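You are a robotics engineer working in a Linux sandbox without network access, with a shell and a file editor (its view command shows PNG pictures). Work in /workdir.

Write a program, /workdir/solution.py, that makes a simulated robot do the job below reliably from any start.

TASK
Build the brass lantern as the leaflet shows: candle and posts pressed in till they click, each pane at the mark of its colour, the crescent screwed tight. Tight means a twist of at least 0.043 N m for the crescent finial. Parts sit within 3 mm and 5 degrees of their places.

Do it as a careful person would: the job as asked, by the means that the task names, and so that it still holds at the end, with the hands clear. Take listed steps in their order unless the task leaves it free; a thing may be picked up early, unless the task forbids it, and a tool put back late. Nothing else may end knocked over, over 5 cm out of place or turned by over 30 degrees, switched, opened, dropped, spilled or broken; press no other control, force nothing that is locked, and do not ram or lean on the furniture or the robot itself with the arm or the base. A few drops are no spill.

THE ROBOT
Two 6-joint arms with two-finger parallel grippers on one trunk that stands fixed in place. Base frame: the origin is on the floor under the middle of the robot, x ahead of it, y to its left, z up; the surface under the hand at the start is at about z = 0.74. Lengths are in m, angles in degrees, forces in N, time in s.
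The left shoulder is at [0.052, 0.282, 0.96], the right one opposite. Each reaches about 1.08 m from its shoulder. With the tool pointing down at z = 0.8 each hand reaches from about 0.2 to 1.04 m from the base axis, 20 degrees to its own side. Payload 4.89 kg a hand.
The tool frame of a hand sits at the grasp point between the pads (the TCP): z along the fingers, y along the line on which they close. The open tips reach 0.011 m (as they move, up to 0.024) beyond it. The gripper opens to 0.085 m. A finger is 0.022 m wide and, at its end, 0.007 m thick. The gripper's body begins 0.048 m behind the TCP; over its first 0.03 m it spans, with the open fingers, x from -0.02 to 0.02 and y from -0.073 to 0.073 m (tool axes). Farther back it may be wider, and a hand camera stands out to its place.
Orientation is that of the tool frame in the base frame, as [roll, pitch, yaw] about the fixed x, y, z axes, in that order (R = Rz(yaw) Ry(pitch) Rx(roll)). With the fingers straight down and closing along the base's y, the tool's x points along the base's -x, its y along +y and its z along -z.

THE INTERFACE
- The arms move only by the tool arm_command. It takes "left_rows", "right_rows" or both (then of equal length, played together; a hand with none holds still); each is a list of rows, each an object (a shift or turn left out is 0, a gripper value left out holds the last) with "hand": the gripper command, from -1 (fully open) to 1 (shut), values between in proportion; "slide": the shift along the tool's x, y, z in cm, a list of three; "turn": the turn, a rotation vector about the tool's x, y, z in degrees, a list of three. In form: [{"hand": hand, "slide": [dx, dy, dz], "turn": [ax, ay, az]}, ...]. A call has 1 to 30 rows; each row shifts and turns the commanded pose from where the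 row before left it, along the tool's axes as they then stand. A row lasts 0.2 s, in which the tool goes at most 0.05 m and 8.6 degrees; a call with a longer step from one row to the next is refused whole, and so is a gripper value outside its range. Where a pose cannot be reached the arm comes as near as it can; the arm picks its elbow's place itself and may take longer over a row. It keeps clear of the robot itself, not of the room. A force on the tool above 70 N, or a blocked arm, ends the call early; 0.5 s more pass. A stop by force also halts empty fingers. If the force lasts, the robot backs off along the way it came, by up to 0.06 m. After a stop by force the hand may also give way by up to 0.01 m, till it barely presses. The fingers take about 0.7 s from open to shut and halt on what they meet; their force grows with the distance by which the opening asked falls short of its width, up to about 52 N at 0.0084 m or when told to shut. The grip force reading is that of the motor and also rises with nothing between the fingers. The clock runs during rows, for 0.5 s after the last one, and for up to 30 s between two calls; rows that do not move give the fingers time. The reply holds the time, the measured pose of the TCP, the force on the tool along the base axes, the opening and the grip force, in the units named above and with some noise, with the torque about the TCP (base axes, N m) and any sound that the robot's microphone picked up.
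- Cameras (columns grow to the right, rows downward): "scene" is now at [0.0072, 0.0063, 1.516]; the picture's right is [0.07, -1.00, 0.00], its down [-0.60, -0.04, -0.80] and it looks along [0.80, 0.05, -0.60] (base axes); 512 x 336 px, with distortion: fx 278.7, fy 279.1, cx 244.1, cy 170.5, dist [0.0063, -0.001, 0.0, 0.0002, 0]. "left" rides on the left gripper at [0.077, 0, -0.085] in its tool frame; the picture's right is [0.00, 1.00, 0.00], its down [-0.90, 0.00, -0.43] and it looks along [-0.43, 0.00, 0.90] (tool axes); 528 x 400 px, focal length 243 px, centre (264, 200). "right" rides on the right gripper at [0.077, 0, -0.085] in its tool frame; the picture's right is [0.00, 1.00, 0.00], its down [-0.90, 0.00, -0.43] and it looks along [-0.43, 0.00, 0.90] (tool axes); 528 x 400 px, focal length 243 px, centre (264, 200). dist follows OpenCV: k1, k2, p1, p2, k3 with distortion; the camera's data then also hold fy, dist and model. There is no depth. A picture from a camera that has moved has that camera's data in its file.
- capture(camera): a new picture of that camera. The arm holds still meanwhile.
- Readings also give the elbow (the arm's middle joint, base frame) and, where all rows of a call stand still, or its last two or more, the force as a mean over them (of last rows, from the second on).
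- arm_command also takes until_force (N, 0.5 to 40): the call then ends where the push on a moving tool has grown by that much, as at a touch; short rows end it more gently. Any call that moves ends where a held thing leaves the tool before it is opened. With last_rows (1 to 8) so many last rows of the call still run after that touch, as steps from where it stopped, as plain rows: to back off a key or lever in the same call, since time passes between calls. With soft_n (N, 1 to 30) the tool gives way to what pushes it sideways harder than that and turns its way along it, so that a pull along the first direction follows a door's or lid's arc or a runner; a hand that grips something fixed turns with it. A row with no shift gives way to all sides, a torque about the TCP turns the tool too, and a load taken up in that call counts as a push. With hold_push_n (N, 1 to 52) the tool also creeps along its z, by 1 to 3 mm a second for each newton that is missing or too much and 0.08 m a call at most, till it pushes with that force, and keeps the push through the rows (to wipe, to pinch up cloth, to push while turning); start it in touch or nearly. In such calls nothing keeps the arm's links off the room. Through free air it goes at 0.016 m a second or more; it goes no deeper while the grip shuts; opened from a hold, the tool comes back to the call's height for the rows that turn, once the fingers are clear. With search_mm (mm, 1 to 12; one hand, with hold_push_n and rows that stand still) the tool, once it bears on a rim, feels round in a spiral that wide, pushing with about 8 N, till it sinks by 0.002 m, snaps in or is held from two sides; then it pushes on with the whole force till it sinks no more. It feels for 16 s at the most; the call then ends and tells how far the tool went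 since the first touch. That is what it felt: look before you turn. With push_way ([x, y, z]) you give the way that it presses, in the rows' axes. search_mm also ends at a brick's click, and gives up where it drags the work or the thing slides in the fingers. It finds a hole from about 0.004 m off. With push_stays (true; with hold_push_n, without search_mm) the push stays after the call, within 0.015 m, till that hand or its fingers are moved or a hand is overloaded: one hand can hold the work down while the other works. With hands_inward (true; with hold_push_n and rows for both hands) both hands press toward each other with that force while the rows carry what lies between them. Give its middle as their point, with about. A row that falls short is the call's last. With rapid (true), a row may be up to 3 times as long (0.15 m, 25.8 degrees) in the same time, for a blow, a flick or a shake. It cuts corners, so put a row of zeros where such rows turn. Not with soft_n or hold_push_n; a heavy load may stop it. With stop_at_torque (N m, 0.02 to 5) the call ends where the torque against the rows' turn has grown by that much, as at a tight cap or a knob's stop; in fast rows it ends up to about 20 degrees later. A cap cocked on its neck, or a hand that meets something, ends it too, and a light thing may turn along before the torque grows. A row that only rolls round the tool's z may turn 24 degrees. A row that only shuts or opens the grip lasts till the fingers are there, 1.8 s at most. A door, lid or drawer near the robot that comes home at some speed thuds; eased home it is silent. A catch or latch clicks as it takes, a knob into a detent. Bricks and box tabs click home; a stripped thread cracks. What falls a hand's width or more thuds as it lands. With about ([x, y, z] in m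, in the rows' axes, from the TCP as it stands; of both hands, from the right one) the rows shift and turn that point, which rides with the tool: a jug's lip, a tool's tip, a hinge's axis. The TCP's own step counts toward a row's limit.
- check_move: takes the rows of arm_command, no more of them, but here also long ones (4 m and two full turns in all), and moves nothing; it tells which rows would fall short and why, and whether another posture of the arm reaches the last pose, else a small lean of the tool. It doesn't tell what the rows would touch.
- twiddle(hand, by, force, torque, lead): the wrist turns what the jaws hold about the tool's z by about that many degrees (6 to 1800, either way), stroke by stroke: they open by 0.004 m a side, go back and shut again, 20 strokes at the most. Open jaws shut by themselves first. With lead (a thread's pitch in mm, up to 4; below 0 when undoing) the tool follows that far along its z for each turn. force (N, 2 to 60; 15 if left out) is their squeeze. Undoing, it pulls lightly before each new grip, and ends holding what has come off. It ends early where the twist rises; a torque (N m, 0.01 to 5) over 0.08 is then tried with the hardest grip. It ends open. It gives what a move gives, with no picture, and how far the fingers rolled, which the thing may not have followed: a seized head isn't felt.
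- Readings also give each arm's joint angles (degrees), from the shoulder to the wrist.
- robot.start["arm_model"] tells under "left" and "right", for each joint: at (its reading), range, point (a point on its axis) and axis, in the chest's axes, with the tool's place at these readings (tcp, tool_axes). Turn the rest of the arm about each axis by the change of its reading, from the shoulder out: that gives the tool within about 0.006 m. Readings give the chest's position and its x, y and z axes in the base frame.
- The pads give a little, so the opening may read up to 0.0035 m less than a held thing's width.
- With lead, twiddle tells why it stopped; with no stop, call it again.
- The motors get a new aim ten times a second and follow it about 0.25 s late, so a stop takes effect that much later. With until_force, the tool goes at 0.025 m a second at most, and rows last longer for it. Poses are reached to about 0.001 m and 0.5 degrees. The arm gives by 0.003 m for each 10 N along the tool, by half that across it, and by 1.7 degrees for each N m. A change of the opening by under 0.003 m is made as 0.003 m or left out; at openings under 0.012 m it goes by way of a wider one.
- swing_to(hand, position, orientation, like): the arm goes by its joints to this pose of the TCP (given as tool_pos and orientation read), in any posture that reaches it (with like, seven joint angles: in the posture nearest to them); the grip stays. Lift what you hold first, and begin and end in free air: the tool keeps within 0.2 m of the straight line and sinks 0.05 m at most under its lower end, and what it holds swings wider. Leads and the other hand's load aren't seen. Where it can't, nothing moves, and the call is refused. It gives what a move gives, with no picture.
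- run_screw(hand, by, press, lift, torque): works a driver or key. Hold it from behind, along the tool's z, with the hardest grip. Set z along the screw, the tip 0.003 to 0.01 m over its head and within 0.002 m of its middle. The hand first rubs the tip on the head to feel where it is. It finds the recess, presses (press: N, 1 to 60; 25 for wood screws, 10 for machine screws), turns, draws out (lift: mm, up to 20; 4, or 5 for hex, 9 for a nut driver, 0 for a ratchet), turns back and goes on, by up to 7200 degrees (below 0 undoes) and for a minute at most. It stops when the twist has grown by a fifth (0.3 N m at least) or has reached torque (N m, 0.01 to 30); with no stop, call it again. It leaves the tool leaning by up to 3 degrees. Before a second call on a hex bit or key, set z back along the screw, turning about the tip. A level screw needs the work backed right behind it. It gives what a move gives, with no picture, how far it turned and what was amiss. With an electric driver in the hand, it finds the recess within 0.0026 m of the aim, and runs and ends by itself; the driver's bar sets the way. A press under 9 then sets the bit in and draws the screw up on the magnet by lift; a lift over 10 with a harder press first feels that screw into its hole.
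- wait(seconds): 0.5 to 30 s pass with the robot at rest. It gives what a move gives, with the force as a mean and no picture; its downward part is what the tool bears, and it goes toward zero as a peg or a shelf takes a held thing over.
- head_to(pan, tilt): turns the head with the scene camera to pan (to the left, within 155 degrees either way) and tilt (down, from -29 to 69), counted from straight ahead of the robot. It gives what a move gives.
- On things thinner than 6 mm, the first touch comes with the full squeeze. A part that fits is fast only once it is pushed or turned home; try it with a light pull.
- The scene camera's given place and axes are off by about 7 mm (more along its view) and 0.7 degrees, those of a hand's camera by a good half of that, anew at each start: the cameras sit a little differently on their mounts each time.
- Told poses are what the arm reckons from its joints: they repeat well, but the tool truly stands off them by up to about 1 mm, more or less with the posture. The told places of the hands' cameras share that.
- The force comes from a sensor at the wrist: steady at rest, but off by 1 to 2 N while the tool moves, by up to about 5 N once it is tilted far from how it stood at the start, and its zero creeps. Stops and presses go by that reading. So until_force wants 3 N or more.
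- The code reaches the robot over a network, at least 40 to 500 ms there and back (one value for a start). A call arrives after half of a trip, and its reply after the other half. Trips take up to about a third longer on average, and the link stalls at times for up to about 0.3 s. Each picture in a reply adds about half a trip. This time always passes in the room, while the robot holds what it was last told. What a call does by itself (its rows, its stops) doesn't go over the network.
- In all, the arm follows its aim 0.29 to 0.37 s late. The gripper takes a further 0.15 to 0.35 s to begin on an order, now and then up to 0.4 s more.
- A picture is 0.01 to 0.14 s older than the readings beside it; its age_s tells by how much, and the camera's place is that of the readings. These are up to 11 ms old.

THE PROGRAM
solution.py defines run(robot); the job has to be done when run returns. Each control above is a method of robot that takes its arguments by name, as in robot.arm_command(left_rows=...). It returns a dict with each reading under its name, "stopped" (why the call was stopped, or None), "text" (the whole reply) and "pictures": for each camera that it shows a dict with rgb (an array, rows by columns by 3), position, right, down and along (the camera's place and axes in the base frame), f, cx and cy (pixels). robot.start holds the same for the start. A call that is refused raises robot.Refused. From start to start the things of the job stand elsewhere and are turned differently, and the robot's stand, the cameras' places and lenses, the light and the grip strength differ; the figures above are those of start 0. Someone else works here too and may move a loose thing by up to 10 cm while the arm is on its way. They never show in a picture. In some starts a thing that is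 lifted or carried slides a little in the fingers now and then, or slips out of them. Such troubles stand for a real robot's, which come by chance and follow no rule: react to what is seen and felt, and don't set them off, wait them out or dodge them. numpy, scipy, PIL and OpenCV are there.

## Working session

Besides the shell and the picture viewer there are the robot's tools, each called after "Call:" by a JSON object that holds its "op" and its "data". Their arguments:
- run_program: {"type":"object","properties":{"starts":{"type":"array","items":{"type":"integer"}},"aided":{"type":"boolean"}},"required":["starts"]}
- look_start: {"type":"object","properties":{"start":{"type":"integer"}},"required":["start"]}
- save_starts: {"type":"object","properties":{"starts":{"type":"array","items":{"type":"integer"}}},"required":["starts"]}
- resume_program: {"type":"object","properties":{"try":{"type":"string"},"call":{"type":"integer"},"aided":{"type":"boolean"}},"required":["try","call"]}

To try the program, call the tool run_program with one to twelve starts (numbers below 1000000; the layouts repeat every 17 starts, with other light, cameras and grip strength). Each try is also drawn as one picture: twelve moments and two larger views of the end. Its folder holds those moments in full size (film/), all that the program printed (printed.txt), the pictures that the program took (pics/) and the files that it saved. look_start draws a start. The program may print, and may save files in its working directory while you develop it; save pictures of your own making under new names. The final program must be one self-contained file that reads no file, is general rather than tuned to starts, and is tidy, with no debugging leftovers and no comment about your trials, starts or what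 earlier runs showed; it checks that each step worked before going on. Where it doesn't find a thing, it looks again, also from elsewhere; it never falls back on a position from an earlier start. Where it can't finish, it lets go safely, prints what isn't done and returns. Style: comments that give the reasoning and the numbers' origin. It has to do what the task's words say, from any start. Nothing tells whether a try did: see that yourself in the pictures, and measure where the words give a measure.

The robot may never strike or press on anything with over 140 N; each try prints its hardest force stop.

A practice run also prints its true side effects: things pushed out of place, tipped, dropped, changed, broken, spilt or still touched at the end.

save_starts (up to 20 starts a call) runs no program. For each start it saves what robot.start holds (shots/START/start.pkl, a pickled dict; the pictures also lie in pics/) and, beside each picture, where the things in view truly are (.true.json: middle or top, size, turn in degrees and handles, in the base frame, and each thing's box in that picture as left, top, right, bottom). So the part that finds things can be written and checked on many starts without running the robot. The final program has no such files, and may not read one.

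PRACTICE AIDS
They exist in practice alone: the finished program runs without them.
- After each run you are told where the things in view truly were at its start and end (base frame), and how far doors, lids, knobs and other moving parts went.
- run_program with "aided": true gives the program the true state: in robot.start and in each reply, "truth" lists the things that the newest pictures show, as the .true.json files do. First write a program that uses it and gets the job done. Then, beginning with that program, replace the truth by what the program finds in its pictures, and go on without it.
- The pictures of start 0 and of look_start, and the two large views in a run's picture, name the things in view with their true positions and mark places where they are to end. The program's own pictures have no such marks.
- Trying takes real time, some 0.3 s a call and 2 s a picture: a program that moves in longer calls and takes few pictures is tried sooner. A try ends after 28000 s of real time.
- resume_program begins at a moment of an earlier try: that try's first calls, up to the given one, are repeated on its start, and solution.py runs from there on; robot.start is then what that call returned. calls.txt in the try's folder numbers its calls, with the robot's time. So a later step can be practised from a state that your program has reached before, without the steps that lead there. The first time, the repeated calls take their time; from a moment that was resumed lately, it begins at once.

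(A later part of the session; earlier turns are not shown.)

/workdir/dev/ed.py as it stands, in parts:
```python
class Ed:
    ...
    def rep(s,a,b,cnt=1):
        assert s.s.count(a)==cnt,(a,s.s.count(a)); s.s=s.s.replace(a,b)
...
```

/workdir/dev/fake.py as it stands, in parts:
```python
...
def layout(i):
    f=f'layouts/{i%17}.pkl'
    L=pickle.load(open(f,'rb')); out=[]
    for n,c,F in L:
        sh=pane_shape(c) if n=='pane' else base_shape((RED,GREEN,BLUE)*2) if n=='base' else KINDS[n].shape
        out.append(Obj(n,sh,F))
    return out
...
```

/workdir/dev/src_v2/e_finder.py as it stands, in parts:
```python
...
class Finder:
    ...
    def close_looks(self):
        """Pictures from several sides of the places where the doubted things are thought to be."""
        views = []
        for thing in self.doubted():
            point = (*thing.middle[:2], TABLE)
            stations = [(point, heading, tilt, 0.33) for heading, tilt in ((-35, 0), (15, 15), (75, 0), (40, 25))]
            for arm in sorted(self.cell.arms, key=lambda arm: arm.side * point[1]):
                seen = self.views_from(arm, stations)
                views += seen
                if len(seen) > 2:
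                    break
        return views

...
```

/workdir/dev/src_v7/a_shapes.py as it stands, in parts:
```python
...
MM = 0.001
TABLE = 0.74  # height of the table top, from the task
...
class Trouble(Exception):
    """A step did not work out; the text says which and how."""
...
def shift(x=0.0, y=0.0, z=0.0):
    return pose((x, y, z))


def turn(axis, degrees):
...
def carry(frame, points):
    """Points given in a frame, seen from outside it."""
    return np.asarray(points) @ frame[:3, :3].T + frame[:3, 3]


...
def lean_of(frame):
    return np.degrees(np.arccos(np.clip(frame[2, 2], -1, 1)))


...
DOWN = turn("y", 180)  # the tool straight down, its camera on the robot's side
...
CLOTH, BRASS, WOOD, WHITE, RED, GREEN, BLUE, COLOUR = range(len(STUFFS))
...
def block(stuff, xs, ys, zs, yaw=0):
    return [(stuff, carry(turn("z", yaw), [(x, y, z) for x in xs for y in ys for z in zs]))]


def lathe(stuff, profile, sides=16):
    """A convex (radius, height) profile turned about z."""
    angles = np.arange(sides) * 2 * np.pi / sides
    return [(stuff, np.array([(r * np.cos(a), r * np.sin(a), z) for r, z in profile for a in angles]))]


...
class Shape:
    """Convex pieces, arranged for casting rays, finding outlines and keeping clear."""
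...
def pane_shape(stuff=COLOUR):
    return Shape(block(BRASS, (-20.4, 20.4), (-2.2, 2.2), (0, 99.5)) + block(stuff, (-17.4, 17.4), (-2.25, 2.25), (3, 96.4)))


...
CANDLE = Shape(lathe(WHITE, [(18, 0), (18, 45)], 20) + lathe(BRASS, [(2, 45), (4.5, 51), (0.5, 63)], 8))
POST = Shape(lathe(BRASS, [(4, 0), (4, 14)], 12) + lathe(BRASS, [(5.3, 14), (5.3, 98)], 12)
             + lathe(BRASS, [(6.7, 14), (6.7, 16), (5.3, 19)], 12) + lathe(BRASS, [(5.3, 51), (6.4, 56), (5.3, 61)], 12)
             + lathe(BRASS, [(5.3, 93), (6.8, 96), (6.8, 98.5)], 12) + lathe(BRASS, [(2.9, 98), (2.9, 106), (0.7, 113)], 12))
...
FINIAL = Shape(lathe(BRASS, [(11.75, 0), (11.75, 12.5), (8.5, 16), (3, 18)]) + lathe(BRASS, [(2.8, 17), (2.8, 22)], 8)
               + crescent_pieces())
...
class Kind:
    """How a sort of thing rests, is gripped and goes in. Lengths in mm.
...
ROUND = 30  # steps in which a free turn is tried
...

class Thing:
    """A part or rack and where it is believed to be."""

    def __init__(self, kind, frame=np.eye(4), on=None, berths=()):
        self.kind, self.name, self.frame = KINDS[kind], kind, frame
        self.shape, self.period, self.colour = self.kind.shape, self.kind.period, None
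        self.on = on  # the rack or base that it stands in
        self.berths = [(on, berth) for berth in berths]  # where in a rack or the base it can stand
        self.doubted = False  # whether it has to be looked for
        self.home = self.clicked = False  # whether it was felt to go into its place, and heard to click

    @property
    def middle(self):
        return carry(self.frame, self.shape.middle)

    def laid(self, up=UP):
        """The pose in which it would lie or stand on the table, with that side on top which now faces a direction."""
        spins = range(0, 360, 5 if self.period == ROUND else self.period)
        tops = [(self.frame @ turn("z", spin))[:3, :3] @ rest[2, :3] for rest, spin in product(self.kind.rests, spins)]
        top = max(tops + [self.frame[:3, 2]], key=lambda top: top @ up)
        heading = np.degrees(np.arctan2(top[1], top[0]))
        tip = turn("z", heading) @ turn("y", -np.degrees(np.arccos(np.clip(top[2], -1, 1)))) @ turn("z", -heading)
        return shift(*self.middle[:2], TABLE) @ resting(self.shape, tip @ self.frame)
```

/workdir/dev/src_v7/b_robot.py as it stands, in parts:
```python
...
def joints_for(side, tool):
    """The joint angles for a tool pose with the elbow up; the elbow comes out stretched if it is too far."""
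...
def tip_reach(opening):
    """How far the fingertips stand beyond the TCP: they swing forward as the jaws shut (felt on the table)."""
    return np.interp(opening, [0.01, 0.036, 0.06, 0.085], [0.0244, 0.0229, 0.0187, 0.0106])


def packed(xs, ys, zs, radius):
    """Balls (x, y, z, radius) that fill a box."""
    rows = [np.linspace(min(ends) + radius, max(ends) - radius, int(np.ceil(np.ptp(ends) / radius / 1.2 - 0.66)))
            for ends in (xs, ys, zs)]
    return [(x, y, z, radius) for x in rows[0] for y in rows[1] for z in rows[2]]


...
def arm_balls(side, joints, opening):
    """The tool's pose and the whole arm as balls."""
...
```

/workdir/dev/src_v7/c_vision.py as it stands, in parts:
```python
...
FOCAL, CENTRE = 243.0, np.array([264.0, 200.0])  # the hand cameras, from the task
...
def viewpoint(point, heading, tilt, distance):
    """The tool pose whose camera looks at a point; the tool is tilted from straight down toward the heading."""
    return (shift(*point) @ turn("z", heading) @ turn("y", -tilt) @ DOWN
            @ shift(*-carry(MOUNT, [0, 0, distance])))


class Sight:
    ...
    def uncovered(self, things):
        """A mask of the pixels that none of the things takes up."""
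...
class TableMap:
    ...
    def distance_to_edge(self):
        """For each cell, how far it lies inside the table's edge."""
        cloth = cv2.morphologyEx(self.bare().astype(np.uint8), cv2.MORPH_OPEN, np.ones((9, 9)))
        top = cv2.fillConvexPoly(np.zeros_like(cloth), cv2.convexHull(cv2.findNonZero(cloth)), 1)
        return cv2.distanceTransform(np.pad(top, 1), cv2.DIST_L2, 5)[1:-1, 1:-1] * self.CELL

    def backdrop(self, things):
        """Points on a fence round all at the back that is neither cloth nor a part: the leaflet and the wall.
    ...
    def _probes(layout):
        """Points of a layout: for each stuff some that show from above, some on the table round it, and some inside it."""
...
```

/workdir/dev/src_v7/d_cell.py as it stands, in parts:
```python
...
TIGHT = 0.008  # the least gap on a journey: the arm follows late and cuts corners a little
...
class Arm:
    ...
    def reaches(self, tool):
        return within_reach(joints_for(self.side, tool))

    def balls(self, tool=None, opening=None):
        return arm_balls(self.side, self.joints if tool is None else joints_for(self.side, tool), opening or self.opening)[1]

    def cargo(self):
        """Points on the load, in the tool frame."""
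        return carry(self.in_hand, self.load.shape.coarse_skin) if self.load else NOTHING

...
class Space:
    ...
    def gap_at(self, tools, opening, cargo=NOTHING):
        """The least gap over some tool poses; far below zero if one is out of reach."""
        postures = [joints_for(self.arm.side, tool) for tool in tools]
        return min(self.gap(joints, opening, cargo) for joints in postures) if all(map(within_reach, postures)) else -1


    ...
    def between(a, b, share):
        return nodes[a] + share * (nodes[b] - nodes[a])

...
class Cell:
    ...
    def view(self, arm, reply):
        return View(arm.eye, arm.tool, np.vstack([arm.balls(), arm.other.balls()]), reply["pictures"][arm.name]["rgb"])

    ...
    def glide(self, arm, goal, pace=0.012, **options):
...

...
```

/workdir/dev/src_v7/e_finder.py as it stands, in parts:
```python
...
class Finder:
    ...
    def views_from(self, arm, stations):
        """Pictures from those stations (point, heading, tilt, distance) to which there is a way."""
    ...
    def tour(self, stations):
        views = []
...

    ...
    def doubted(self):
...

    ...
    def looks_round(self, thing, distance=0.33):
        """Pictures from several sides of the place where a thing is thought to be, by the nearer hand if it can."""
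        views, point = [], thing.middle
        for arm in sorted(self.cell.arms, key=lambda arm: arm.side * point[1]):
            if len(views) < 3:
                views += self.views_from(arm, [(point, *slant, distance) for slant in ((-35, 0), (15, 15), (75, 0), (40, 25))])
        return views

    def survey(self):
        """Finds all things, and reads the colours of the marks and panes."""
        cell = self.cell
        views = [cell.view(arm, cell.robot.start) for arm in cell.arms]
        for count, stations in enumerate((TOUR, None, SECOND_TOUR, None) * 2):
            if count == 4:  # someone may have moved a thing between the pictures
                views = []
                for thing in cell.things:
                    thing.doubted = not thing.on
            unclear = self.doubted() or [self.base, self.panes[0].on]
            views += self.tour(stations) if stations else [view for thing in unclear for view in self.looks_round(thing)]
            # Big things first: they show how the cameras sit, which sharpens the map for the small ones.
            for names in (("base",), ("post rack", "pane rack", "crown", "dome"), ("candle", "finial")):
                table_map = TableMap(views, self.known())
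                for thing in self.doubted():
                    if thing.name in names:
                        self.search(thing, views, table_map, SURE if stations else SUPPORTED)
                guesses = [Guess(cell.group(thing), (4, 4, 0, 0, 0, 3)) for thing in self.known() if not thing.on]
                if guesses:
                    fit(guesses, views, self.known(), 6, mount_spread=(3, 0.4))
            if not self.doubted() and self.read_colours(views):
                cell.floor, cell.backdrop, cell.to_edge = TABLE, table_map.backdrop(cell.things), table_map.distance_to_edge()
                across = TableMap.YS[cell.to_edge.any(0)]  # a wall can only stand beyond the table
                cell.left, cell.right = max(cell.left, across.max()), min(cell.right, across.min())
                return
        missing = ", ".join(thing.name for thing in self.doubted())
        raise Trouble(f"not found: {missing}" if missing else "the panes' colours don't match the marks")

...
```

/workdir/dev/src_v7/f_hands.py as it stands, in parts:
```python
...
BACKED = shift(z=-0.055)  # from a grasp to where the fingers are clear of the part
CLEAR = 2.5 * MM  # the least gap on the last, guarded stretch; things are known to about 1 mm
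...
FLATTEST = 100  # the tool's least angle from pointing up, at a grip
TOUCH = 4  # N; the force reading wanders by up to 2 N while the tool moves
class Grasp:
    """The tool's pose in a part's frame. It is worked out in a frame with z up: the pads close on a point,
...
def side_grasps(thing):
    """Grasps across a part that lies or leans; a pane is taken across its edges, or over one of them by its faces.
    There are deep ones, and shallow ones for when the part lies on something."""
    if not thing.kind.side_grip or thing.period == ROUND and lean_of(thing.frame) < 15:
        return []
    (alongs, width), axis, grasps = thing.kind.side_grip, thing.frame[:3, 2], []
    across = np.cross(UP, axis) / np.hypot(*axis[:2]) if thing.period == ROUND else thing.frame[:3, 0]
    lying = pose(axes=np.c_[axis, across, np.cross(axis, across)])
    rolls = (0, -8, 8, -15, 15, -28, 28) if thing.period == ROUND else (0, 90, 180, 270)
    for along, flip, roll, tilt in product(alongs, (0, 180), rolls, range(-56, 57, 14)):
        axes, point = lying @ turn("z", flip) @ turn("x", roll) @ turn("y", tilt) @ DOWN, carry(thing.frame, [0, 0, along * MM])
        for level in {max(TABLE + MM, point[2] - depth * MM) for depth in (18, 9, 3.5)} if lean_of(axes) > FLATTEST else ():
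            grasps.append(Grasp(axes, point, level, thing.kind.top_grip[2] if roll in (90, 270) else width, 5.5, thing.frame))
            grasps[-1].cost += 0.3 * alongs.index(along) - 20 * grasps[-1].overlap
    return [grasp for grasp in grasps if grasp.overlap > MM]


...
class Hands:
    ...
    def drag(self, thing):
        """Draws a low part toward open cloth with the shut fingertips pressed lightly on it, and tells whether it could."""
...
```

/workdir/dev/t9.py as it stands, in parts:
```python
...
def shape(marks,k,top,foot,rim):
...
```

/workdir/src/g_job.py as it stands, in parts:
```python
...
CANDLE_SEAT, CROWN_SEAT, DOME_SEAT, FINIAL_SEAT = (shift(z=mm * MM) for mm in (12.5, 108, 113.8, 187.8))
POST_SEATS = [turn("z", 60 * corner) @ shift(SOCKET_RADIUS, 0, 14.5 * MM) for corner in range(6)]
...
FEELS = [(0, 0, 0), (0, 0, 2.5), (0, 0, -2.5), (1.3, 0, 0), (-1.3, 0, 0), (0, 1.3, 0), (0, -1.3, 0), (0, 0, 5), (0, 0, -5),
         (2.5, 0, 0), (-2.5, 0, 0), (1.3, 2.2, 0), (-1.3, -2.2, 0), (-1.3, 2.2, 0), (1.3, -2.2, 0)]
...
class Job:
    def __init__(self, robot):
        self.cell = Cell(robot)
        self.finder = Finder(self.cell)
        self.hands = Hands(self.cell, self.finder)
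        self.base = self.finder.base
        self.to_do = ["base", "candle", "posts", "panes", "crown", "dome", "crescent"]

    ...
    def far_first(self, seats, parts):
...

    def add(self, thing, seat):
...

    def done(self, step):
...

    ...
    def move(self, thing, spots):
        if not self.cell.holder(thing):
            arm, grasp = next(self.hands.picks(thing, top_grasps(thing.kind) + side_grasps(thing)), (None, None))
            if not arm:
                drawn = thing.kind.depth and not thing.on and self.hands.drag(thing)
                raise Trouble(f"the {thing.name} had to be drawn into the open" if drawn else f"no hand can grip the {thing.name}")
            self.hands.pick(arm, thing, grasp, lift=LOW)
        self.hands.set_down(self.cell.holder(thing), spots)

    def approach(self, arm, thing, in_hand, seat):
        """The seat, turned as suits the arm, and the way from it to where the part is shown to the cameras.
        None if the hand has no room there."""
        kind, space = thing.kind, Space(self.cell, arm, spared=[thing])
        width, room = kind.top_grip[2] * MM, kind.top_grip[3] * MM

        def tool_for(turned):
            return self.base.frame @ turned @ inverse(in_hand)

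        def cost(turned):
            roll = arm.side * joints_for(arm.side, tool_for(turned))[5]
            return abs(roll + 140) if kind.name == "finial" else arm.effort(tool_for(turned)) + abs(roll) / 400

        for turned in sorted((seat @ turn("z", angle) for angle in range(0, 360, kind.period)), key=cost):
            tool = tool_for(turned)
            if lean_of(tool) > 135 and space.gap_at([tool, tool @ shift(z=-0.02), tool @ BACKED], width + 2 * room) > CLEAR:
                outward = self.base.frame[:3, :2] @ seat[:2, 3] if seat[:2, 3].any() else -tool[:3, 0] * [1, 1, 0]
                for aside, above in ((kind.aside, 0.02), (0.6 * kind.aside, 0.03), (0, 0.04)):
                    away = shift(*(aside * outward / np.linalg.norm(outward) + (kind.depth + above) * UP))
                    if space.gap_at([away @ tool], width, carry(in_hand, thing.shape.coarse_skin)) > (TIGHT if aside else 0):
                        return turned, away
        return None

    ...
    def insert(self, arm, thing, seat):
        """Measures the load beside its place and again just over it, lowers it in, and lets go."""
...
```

View /workdir/runs/029_start135/film.png

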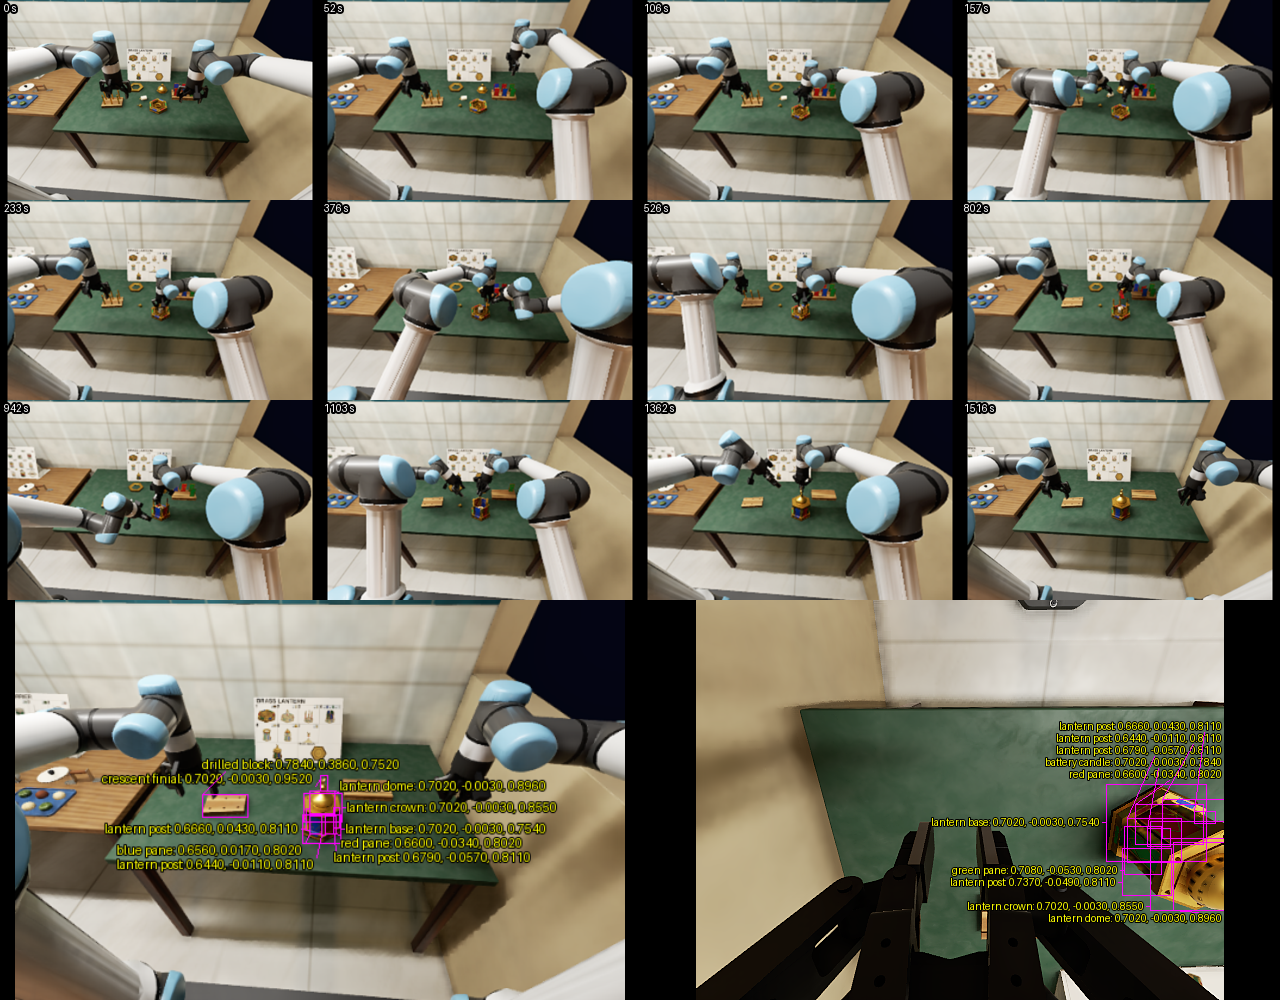

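```bash
cd /workdir && awk 'length>120 {print FILENAME":"FNR": "$0}' src/*.py; cat dev/build.py; cat dev/ed.py
```

```text
src/a_shapes.py:190:     return Shape(block(BRASS, (-20.4, 20.4), (-2.2, 2.2), (0, 99.5)) + block(stuff, (-17.4, 17.4), (-2.25, 2.25), (3, 96.4)))
src/a_shapes.py:204:              + lathe(BRASS, [(5.3, 93), (6.8, 96), (6.8, 98.5)], 12) + lathe(BRASS, [(2.9, 98), (2.9, 106), (0.7, 113)], 12))
src/a_shapes.py:235:     def __init__(self, name, shape, period, rests=(np.eye(4),), top_grip=None, side_grip=None, depth=0, aside=0, press=None):
src/a_shapes.py:249:     Kind("candle", CANDLE, ROUND, (turn("y", 90), np.eye(4)), ((0, 0, 35), 25, 36, 7, 12), ([11], 36), 13, 100, (45, 15)),
src/a_shapes.py:251:     Kind("post", POST, ROUND, (turn("y", 90),), ((0, 0, 96), 70, 13.4, 8, 36), ([35, 56, 78, 18, 95], 12.7), 14, 60, (98.5, 7)),
src/a_shapes.py:252:     Kind("pane", pane_shape(), 180, (turn("x", 90), turn("y", 90)), ((0, 0, 90), 72, 4.4, 7, 24), ([35, 48, 15, 62, 78, 92], 40.8), 16, 50)]}
src/b_robot.py:86:     balls += [(0, 0, -118, 40)] + packed((35, 102), (-22, 22), (-122, -86), 12) + packed((-60, -30), (-20, 20), (-127, -81), 12)
src/b_robot.py:109:         return balls[np.all((balls[:, :3] + balls[:, 3:] > low - enough) & (balls[:, :3] - balls[:, 3:] < high + enough), 1)]
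src/c_vision.py:49:         return np.stack([cloth, brass, yellow * woody, white, red, green, blue, np.max([red, green, blue], 0)]).astype(np.float32)
src/c_vision.py:84:                 cv2.ellipse(depth, (tuple(centre[:2] * scale + CENTRE), (2 * radius * scale * stretch, 2 * radius * scale),
src/c_vision.py:166:         points, pixels, depth, normals, stuff = points[keep], pixels[keep], depth[keep], normals[keep], stuff[edge][keep]
src/c_vision.py:381:         (faces, margin, core), yaws = self._probes(layout), np.arange(0, period, 6 if layout[0][0].radius > 0.04 else 12)
src/c_vision.py:397:         """Points of a layout: for each stuff some that show from above, some on the table round it, and some inside it."""
src/c_vision.py:411:         faces = {stuff: pick.choice(points[stuffs == stuff], 50) for stuff in set(stuffs) if (stuffs == stuff).mean() > 0.02}
src/c_vision.py:424:         telling = view.uncovered([other for other in known if WOOD not in other.shape.stuffs]) * np.isinf(view.robot_depth)
src/d_cell.py:52:         return arm_balls(self.side, self.joints if tool is None else joints_for(self.side, tool), opening or self.opening)[1]
src/d_cell.py:77:         self.left, self.right = max(cell.left, (now[:, 1] + now[:, 3]).max()), min(cell.right, (now[:, 1] - now[:, 3]).min())
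src/d_cell.py:82:         """How badly a slip could end here: hardly at all low over open cloth, worse high up or near things or the edge."""
src/d_cell.py:168:         """A leg's cost and poses. The steps are no longer than the gap, so nothing is missed and tight spots are slow."""
src/e_finder.py:96:                 views += self.views_from(arm, [(point, *slant, distance) for slant in ((-35, 0), (15, 15), (75, 0), (40, 25))])
src/e_finder.py:109:             views += self.tour(stations) if stations else [view for thing in unclear for view in self.looks_round(thing)]
src/e_finder.py:120:                 cell.floor, cell.backdrop, cell.to_edge = TABLE, table_map.backdrop(cell.things), table_map.distance_to_edge()
src/e_finder.py:153:         """Finds all doubted things again. With a hand full, the free one may not get to see them all; only the base can't wait."""
src/e_finder.py:183:             if thing.kind.side_grip and not (thing.doubted or thing.on) and all(other.kind.side_grip for other in self.doubted()):
src/e_finder.py:184:                 # Nothing tall is astray, so the hand can go low. Only from there does a post's pin look other than its spike.
src/e_finder.py:195:         """If the rack itself is seen where it is thought to be, the parts that aren't seen in it have to be looked for."""
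src/e_finder.py:222:             cost += 4 * np.maximum(np.hypot(xs - shoulder(1)[0], abs(ys) - shoulder(1)[1]) - 0.84, 0) + 2 * np.maximum(abs(ys) - 0.13, 0)
src/f_hands.py:33:     return [Grasp(turn("z", spin + flip) @ turn("y", tilt) @ DOWN, carry(turn("z", spin), point) * MM, level * MM, width, room)
src/f_hands.py:47:         axes, point = lying @ turn("z", flip) @ turn("x", roll) @ turn("y", tilt) @ DOWN, carry(thing.frame, [0, 0, along * MM])
src/f_hands.py:48:         for level in {max(TABLE + MM, point[2] - depth * MM) for depth in (18, 9, 3.5)} if lean_of(axes) > FLATTEST else ():
src/f_hands.py:49:             grasps.append(Grasp(axes, point, level, thing.kind.top_grip[2] if roll in (90, 270) else width, 5.5, thing.frame))
src/f_hands.py:83:         cell.glide(arm, goal @ shift(z=-0.006), 0.005, until_force=TOUCH) or cell.glide(arm, goal, 0.002, until_force=TOUCH)
src/f_hands.py:113:         """Draws a low part toward open cloth with the shut fingertips pressed lightly on it, and tells whether it could."""
src/f_hands.py:120:             for tilt, spin in product(range(-60, 61, 15), range(0, 360, 20)):  # when tilted, the fingers touch with an edge
src/f_hands.py:121:                 tool = shift(*top) @ turn("z", spin) @ turn("y", tilt) @ DOWN @ shift(0.011 * np.sign(tilt), 0, -tip_reach(0))
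src/f_hands.py:136:                         cell.glide(arm, shift(*way) @ arm.tool, 0.005, hold_push_n=TOUCH, push_way=(-arm.tool[2, :3]).tolist())
src/f_hands.py:189:             frame = shift(x, y, TABLE + height) @ turn("z", yaw) @ turn("y", lean) @ turn("z", 90 - 90 * giver.side) @ vee
src/f_hands.py:216:             if stand is not self.finder.base and any(either.reaches(tool) for either in self.cell.arms for tool in tools):
src/f_hands.py:217:                 places.append((stand, min((berth @ turn("z", angle) for angle in range(0, 360, thing.period)), key=effort)))
src/f_hands.py:222:         """Sets the load in its rack if it has one, else on the first of the spots that is in reach, so that it won't topple."""
src/f_hands.py:227:         proud = max(TABLE - (balls[:, 2] - balls[:, 3]).min(), 0)  # by how much the fingertips would meet the table first
src/f_hands.py:232:             if space.gap_at([above], opening, arm.cargo()) > TIGHT and space.gap_at([down, down @ BACKED], opening) > -CLEAR:
src/f_hands.py:245:                 thing.on, thing.frame, thing.doubted = rack, place, not weight  # a light part may rock or roll as the jaws open
src/g_job.py:16: FEELS = [(0, 0, 0), (0, 0, 2.5), (0, 0, -2.5), (1.3, 0, 0), (-1.3, 0, 0), (0, 1.3, 0), (0, -1.3, 0), (0, 0, 5), (0, 0, -5),
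src/g_job.py:49:         for post, seat in zip(sorted(finder.posts, key=lambda post: post.middle[0]), self.far_first(POST_SEATS, finder.posts)):
src/g_job.py:58:         for name, step, seat in (("crown", "crown", CROWN_SEAT), ("dome", "dome", DOME_SEAT), ("finial", "crescent", FINIAL_SEAT)):
src/g_job.py:92:                 raise Trouble(f"the {thing.name} had to be drawn into the open" if drawn else f"no hand can grip the {thing.name}")
src/g_job.py:111:             if lean_of(tool) > 135 and space.gap_at([tool, tool @ shift(z=-0.02), tool @ BACKED], width + 2 * room) > CLEAR:
src/g_job.py:115:                     if space.gap_at([away @ tool], width, carry(in_hand, thing.shape.coarse_skin)) > (TIGHT if aside else 0):
src/g_job.py:171:         stations = [watcher.tool] + [viewpoint(point, heading * watcher.side, tilt, distance) for heading, tilt, distance
src/g_job.py:211:         for x, y, twist in [feel for feel in FEELS if kind.period != ROUND or not feel[2]] if arm.attempts > 1 else FEELS[:1]:
src/g_job.py:268:         """Makes sure by both cameras, and in doubt from more sides, that the part has stayed where it was felt to go in."""
import glob,os,sys
D=os.path.dirname(os.path.dirname(os.path.abspath(__file__)))
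def source(): return ''.join(open(f).read() for f in sorted(glob.glob(D+'/src/*.py')))
def load():
    import types
    open(D+'/dev/sol.py','w').write(source())
    sys.path.insert(0,D+'/dev'); import sol; return sol
if __name__=='__main__':
    s=source()
    for f in sys.argv[1:]: s+='\n\n'+open(f).read()
    open(D+'/solution.py','w').write(s); compile(s,'solution.py','exec')
class Ed:
    def __init__(s,p): s.p='/workdir/'+p; s.s=open(s.p).read()
    def __enter__(s): return s
    def __exit__(s,t,*a):
        if t is None: open(s.p,'w').write(s.s)
    def rep(s,a,b,cnt=1):
        assert s.s.count(a)==cnt,(a,s.s.count(a)); s.s=s.s.replace(a,b)
    def between(s,a,b,new):
        i=s.s.index(a); j=s.s.index(b,i) if b else len(s.s); s.s=s.s[:i]+new+s.s[j:]
```

```bash
cd /workdir && cat > /tmp/tidy.py <<'EOF'
import sys; sys.path.insert(0,'dev')
from ed import Ed
with Ed('src/a_shapes.py') as e:
    e.rep('''    return Shape(block(BRASS, (-20.4, 20.4), (-2.2, 2.2), (0, 99.5)) + block(stuff, (-17.4, 17.4), (-2.25, 2.25), (3, 96.4)))''',
'''    return Shape(block(BRASS, (-20.4, 20.4), (-2.2, 2.2), (0, 99.5))
                 + block(stuff, (-17.4, 17.4), (-2.25, 2.25), (3, 96.4)))''')
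    e.rep('''(6.8, 98.5)], 12) + lathe(BRASS, [(2.9, 98)''','''(6.8, 98.5)], 12)
             + lathe(BRASS, [(2.9, 98)''')
    e.rep('''top_grip=None, side_grip=None, depth=0, aside=0, press=None):''','''top_grip=None, side_grip=None,
                 depth=0, aside=0, press=None):''')
    e.between('''    Kind("candle", CANDLE''','''class Thing''','''    Kind("candle", CANDLE, ROUND, rests=(turn("y", 90), np.eye(4)), top_grip=((0, 0, 35), 25, 36, 7, 12),
         side_grip=([11], 36), depth=13, aside=100, press=(45, 15)),
    Kind("finial", FINIAL, ROUND, rests=(turn("x", -102),), top_grip=((0, 0, 28), 21, 4, 10, 0),
         side_grip=([4], 23.5), depth=11, aside=80),
    Kind("post", POST, ROUND, rests=(turn("y", 90),), top_grip=((0, 0, 96), 70, 13.4, 8, 36),
         side_grip=([35, 56, 78, 18, 95], 12.7), depth=14, aside=60, press=(98.5, 7)),
    Kind("pane", pane_shape(), 180, rests=(turn("x", 90), turn("y", 90)), top_grip=((0, 0, 90), 72, 4.4, 7, 24),
         side_grip=([35, 48, 15, 62, 78, 92], 40.8), depth=16, aside=50)]}


''')
with Ed('src/b_robot.py') as e:
    e.rep('''    balls += [(0, 0, -118, 40)] + packed((35, 102), (-22, 22), (-122, -86), 12) + packed((-60, -30), (-20, 20), (-127, -81), 12)
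''','''    balls += [(0, 0, -118, 40)] + packed((35, 102), (-22, 22), (-122, -86), 12)  # the flange and the camera
    balls += packed((-60, -30), (-20, 20), (-127, -81), 12)
''')
    e.rep('''        return balls[np.all((balls[:, :3] + balls[:, 3:] > low - enough) & (balls[:, :3] - balls[:, 3:] < high + enough), 1)]
''','''        centres, radii = balls[:, :3], balls[:, 3:]
        return balls[np.all((centres + radii > low - enough) & (centres - radii < high + enough), 1)]
''')
with Ed('src/c_vision.py') as e:
    e.rep('''        return np.stack([cloth, brass, yellow * woody, white, red, green, blue, np.max([red, green, blue], 0)]).astype(np.float32)
''','''        colour = np.max([red, green, blue], 0)
        return np.stack([cloth, brass, yellow * woody, white, red, green, blue, colour]).astype(np.float32)
''')
    e.rep('''                cv2.ellipse(depth, (tuple(centre[:2] * scale + CENTRE), (2 * radius * scale * stretch, 2 * radius * scale),
                                    np.degrees(np.arctan2(centre[1], centre[0]))), float(centre[2] - radius), -1)
''','''                oval = (tuple(centre[:2] * scale + CENTRE), (2 * radius * scale * stretch, 2 * radius * scale),
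                        np.degrees(np.arctan2(centre[1], centre[0])))
                cv2.ellipse(depth, oval, float(centre[2] - radius), -1)
''')
    e.rep('''= points[keep], pixels[keep], depth[keep], normals[keep], stuff[edge][keep]''',
          '''= (each[keep] for each in (points, pixels, depth, normals, stuff[edge]))''')
    e.rep('''        (faces, margin, core), yaws = self._probes(layout), np.arange(0, period, 6 if layout[0][0].radius > 0.04 else 12)
''','''        faces, margin, core = self._probes(layout)
        yaws = np.arange(0, period, 6 if layout[0][0].radius > 0.04 else 12)
''')
    e.rep('''"""Points of a layout: for each stuff some that show from above, some on the table round it, and some inside it."""''',
          '''"""Points of a layout: of each stuff some that show from above, some on the table round it, some inside."""''')
    e.rep('''pick.choice(points[stuffs == stuff], 50) for stuff in set(stuffs) if''','''pick.choice(points[stuffs == stuff], 50)
                 for stuff in set(stuffs) if''')
    e.rep('''        telling = view.uncovered([other for other in known if WOOD not in other.shape.stuffs]) * np.isinf(view.robot_depth)
''','''        telling = view.uncovered([other for other in known if WOOD not in other.shape.stuffs])
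        telling = telling * np.isinf(view.robot_depth)
''')
with Ed('src/d_cell.py') as e:
    e.rep('''        return arm_balls(self.side, self.joints if tool is None else joints_for(self.side, tool), opening or self.opening)[1]
''','''        joints = self.joints if tool is None else joints_for(self.side, tool)
        return arm_balls(self.side, joints, opening or self.opening)[1]
''')
    e.rep('''        self.left, self.right = max(cell.left, (now[:, 1] + now[:, 3]).max()), min(cell.right, (now[:, 1] - now[:, 3]).min())
''','''        self.left = max(cell.left, (now[:, 1] + now[:, 3]).max())
        self.right = min(cell.right, (now[:, 1] - now[:, 3]).min())
''')
    e.rep('''"""How badly a slip could end here: hardly at all low over open cloth, worse high up or near things or the edge."""''',
          '''"""How badly a slip could end here: well low over open cloth, worse high up or near things or the edge."""''')
    e.rep('''"""A leg's cost and poses. The steps are no longer than the gap, so nothing is missed and tight spots are slow."""''',
          '''"""A leg's cost and poses. No step is longer than the gap, so nothing is missed and tight spots are slow."""''')
with Ed('src/e_finder.py') as e:
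    e.rep('''        views, point = [], thing.middle
''','''        views, point = [], thing.middle
        stations = [(point, *slant, distance) for slant in ((-35, 0), (15, 15), (75, 0), (40, 25))]
''')
    e.rep('''self.views_from(arm, [(point, *slant, distance) for slant in ((-35, 0), (15, 15), (75, 0), (40, 25))])''','''self.views_from(arm, stations)''')
    e.rep('''            unclear = self.doubted() or [self.base, self.panes[0].on]
            views += self.tour(stations) if stations else [view for thing in unclear for view in self.looks_round(thing)]
''','''            if stations:
                views += self.tour(stations)
            else:  # a closer look at what is missing, or else at the colours
                for thing in self.doubted() or [self.base, self.panes[0].on]:
                    views += self.looks_round(thing)
''')
    e.rep('''                cell.floor, cell.backdrop, cell.to_edge = TABLE, table_map.backdrop(cell.things), table_map.distance_to_edge()
''','''                cell.floor, cell.to_edge = TABLE, table_map.distance_to_edge()
                cell.backdrop = table_map.backdrop(cell.things)
''')
    e.rep('''"""Finds all doubted things again. With a hand full, the free one may not get to see them all; only the base can't wait."""''',
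          '''"""Finds all doubted things again. With one hand full the other may not get to see them all,
        but only the base can't wait."""''')
    e.rep('''            if thing.kind.side_grip and not (thing.doubted or thing.on) and all(other.kind.side_grip for other in self.doubted()):
                # Nothing tall is astray, so the hand can go low. Only from there does a post's pin look other than its spike.
''','''            lying = thing.kind.side_grip and not (thing.doubted or thing.on)
            if lying and all(other.kind.side_grip for other in self.doubted()):
                # Nothing tall is astray, so the hand can go low. Only from there do a post's two ends look different.
''')
    e.rep('''"""If the rack itself is seen where it is thought to be, the parts that aren't seen in it have to be looked for."""''',
          '''"""If the rack itself is where it is thought to be, the parts that aren't seen in it are to be looked for."""''')
    e.rep('''- 0.84, 0) + 2 * np.maximum(abs(ys) - 0.13, 0)
''','''- 0.84, 0)
            cost += 2 * np.maximum(abs(ys) - 0.13, 0)
''')
with Ed('src/f_hands.py') as e:
    e.rep('''@ DOWN, carry(turn("z", spin), point) * MM, level * MM, width, room)''','''@ DOWN,
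                  carry(turn("z", spin), point) * MM, level * MM, width, room)''')
    e.between('''        axes, point = lying @ turn("z", flip)''','''            grasps[-1].cost +=''','''        axes = lying @ turn("z", flip) @ turn("x", roll) @ turn("y", tilt) @ DOWN
        point, thickness = carry(thing.frame, [0, 0, along * MM]), thing.kind.top_grip[2] if roll in (90, 270) else width
        levels = {max(TABLE + MM, point[2] - depth * MM) for depth in (18, 9, 3.5)}
        for level in levels if lean_of(axes) > FLATTEST else ():
            grasps.append(Grasp(axes, point, level, thickness, 5.5, thing.frame))
''')
    e.rep('''        point, thickness = carry(thing.frame, [0, 0, along * MM]), thing.kind.top_grip[2] if roll in (90, 270) else width
''','''        point = carry(thing.frame, [0, 0, along * MM])
        thickness = thing.kind.top_grip[2] if roll in (90, 270) else width
''')
    e.rep('''        cell.glide(arm, goal @ shift(z=-0.006), 0.005, until_force=TOUCH) or cell.glide(arm, goal, 0.002, until_force=TOUCH)
''','''        if not cell.glide(arm, goal @ shift(z=-0.006), 0.005, until_force=TOUCH):
            cell.glide(arm, goal, 0.002, until_force=TOUCH)
''')
    e.rep('''"""Draws a low part toward open cloth with the shut fingertips pressed lightly on it, and tells whether it could."""''',
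          '''"""Draws a low part toward open cloth with the shut fingertips lightly on it; tells whether it could."""''')
    e.rep('''range(0, 360, 20)):  # when tilted, the fingers touch with an edge
                tool = shift(*top) @ turn("z", spin) @ turn("y", tilt) @ DOWN @ shift(0.011 * np.sign(tilt), 0, -tip_reach(0))
''','''range(0, 360, 20)):
                from_tip = shift(0.011 * np.sign(tilt), 0, -tip_reach(0))  # tilted fingers touch with an edge
                tool = shift(*top) @ turn("z", spin) @ turn("y", tilt) @ DOWN @ from_tip
''')
    e.rep('''0.005, hold_push_n=TOUCH, push_way=''','''0.005,
                                   hold_push_n=TOUCH, push_way=''')
    e.rep('''            frame = shift(x, y, TABLE + height) @ turn("z", yaw) @ turn("y", lean) @ turn("z", 90 - 90 * giver.side) @ vee
''','''            place = shift(x, y, TABLE + height) @ turn("z", yaw) @ turn("y", lean)
            frame = place @ turn("z", 90 - 90 * giver.side) @ vee
''')
    e.rep('''            if stand is not self.finder.base and any(either.reaches(tool) for either in self.cell.arms for tool in tools):
                places.append((stand, min((berth @ turn("z", angle) for angle in range(0, 360, thing.period)), key=effort)))
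''','''            reached = any(either.reaches(tool) for either in self.cell.arms for tool in tools)
            if reached and stand is not self.finder.base:
                turns = [berth @ turn("z", angle) for angle in range(0, 360, thing.period)]
                places.append((stand, min(turns, key=effort)))
''')
    e.rep('''"""Sets the load in its rack if it has one, else on the first of the spots that is in reach, so that it won't topple."""''',
          '''"""Sets the load in its rack if it has one, else lays it on the first of the spots that is in reach."""''')
    e.rep('''  # by how much the fingertips would meet the table first''','''  # how far the fingertips stand below the load''')
    e.rep('''            if space.gap_at([above], opening, arm.cargo()) > TIGHT and space.gap_at([down, down @ BACKED], opening) > -CLEAR:
''','''            if (space.gap_at([above], opening, arm.cargo()) > TIGHT
                    and space.gap_at([down, down @ BACKED], opening) > -CLEAR):
''')
    e.rep('''                thing.on, thing.frame, thing.doubted = rack, place, not weight  # a light part may rock or roll as the jaws open
''','''                thing.on, thing.frame = rack, place
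                thing.doubted = not weight  # a light part may rock or roll as the jaws open
''')
with Ed('src/g_job.py') as e:
    e.rep('''(0, 1.3, 0), (0, -1.3, 0), (0, 0, 5), (0, 0, -5),
         (2.5, 0, 0), (-2.5, 0, 0), (1.3, 2.2, 0), (-1.3, -2.2, 0), (-1.3, 2.2, 0), (1.3, -2.2, 0)]''',
'''(0, 1.3, 0), (0, -1.3, 0), (0, 0, 5),
         (0, 0, -5), (2.5, 0, 0), (-2.5, 0, 0), (1.3, 2.2, 0), (-1.3, -2.2, 0), (-1.3, 2.2, 0), (1.3, -2.2, 0)]''')
    e.rep('''        for post, seat in zip(sorted(finder.posts, key=lambda post: post.middle[0]), self.far_first(POST_SEATS, finder.posts)):
            self.add(post, POST_SEATS[seat])
''','''        free = self.far_first(POST_SEATS, finder.posts)
        for post in sorted(finder.posts, key=lambda post: post.middle[0]):
            self.add(post, POST_SEATS[free.pop(0)])
''')
    e.rep('''        for name, step, seat in (("crown", "crown", CROWN_SEAT), ("dome", "dome", DOME_SEAT), ("finial", "crescent", FINIAL_SEAT)):
            self.add(loose[name], seat)
            self.done(step)
''','''        for name, seat in (("crown", CROWN_SEAT), ("dome", DOME_SEAT), ("finial", FINIAL_SEAT)):
            self.add(loose[name], seat)
            self.done(name)
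''')
    e.rep('''"crown", "dome", "crescent"]''','''"crown", "dome", "finial"]''')
    e.rep('''                drawn = thing.kind.depth and not thing.on and self.hands.drag(thing)
                raise Trouble(f"the {thing.name} had to be drawn into the open" if drawn else f"no hand can grip the {thing.name}")
''','''                if thing.kind.depth and not thing.on and self.hands.drag(thing):
                    raise Trouble(f"the {thing.name} had to be drawn into the open")
                raise Trouble(f"no hand can grip the {thing.name}")
''')
    e.rep('''            if lean_of(tool) > 135 and space.gap_at([tool, tool @ shift(z=-0.02), tool @ BACKED], width + 2 * room) > CLEAR:
''','''            way_out = [tool, tool @ shift(z=-0.02), tool @ BACKED]
            if lean_of(tool) > 135 and space.gap_at(way_out, width + 2 * room) > CLEAR:
''')
    e.rep('''        width, room = kind.top_grip[2] * MM, kind.top_grip[3] * MM
''','''        width, room, cargo = kind.top_grip[2] * MM, kind.top_grip[3] * MM, carry(in_hand, thing.shape.coarse_skin)
''')
    e.rep('''width, carry(in_hand, thing.shape.coarse_skin)) > (TIGHT''','''width, cargo) > (TIGHT''')
    e.rep('''        stations = [watcher.tool] + [viewpoint(point, heading * watcher.side, tilt, distance) for heading, tilt, distance
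                                     in product((0, 30, 60, 90, 115), (20, 35), (0.23, 0.29))]
''','''        stations = [watcher.tool]
        for heading, tilt, distance in product((0, 30, 60, 90, 115), (20, 35), (0.23, 0.29)):
            stations.append(viewpoint(point, heading * watcher.side, tilt, distance))
''')
    e.rep('''        for x, y, twist in [feel for feel in FEELS if kind.period != ROUND or not feel[2]] if arm.attempts > 1 else FEELS[:1]:
''','''        feels = [feel for feel in FEELS if kind.period != ROUND or not feel[2]] if arm.attempts > 1 else FEELS[:1]
        for x, y, twist in feels:
''')
    e.rep('''"""Makes sure by both cameras, and in doubt from more sides, that the part has stayed where it was felt to go in."""''',
          '''"""Makes sure by both cameras, in doubt from more sides, that the part is where it was felt to go in."""''')
EOF
python /tmp/tidy.py && awk 'length>120 {print FILENAME":"FNR": "$0}' src/*.py; python dev/build.py && diff <(cat dev/src_v7/*.py) solution.py | grep -c '^>' 
```

```text
103
```

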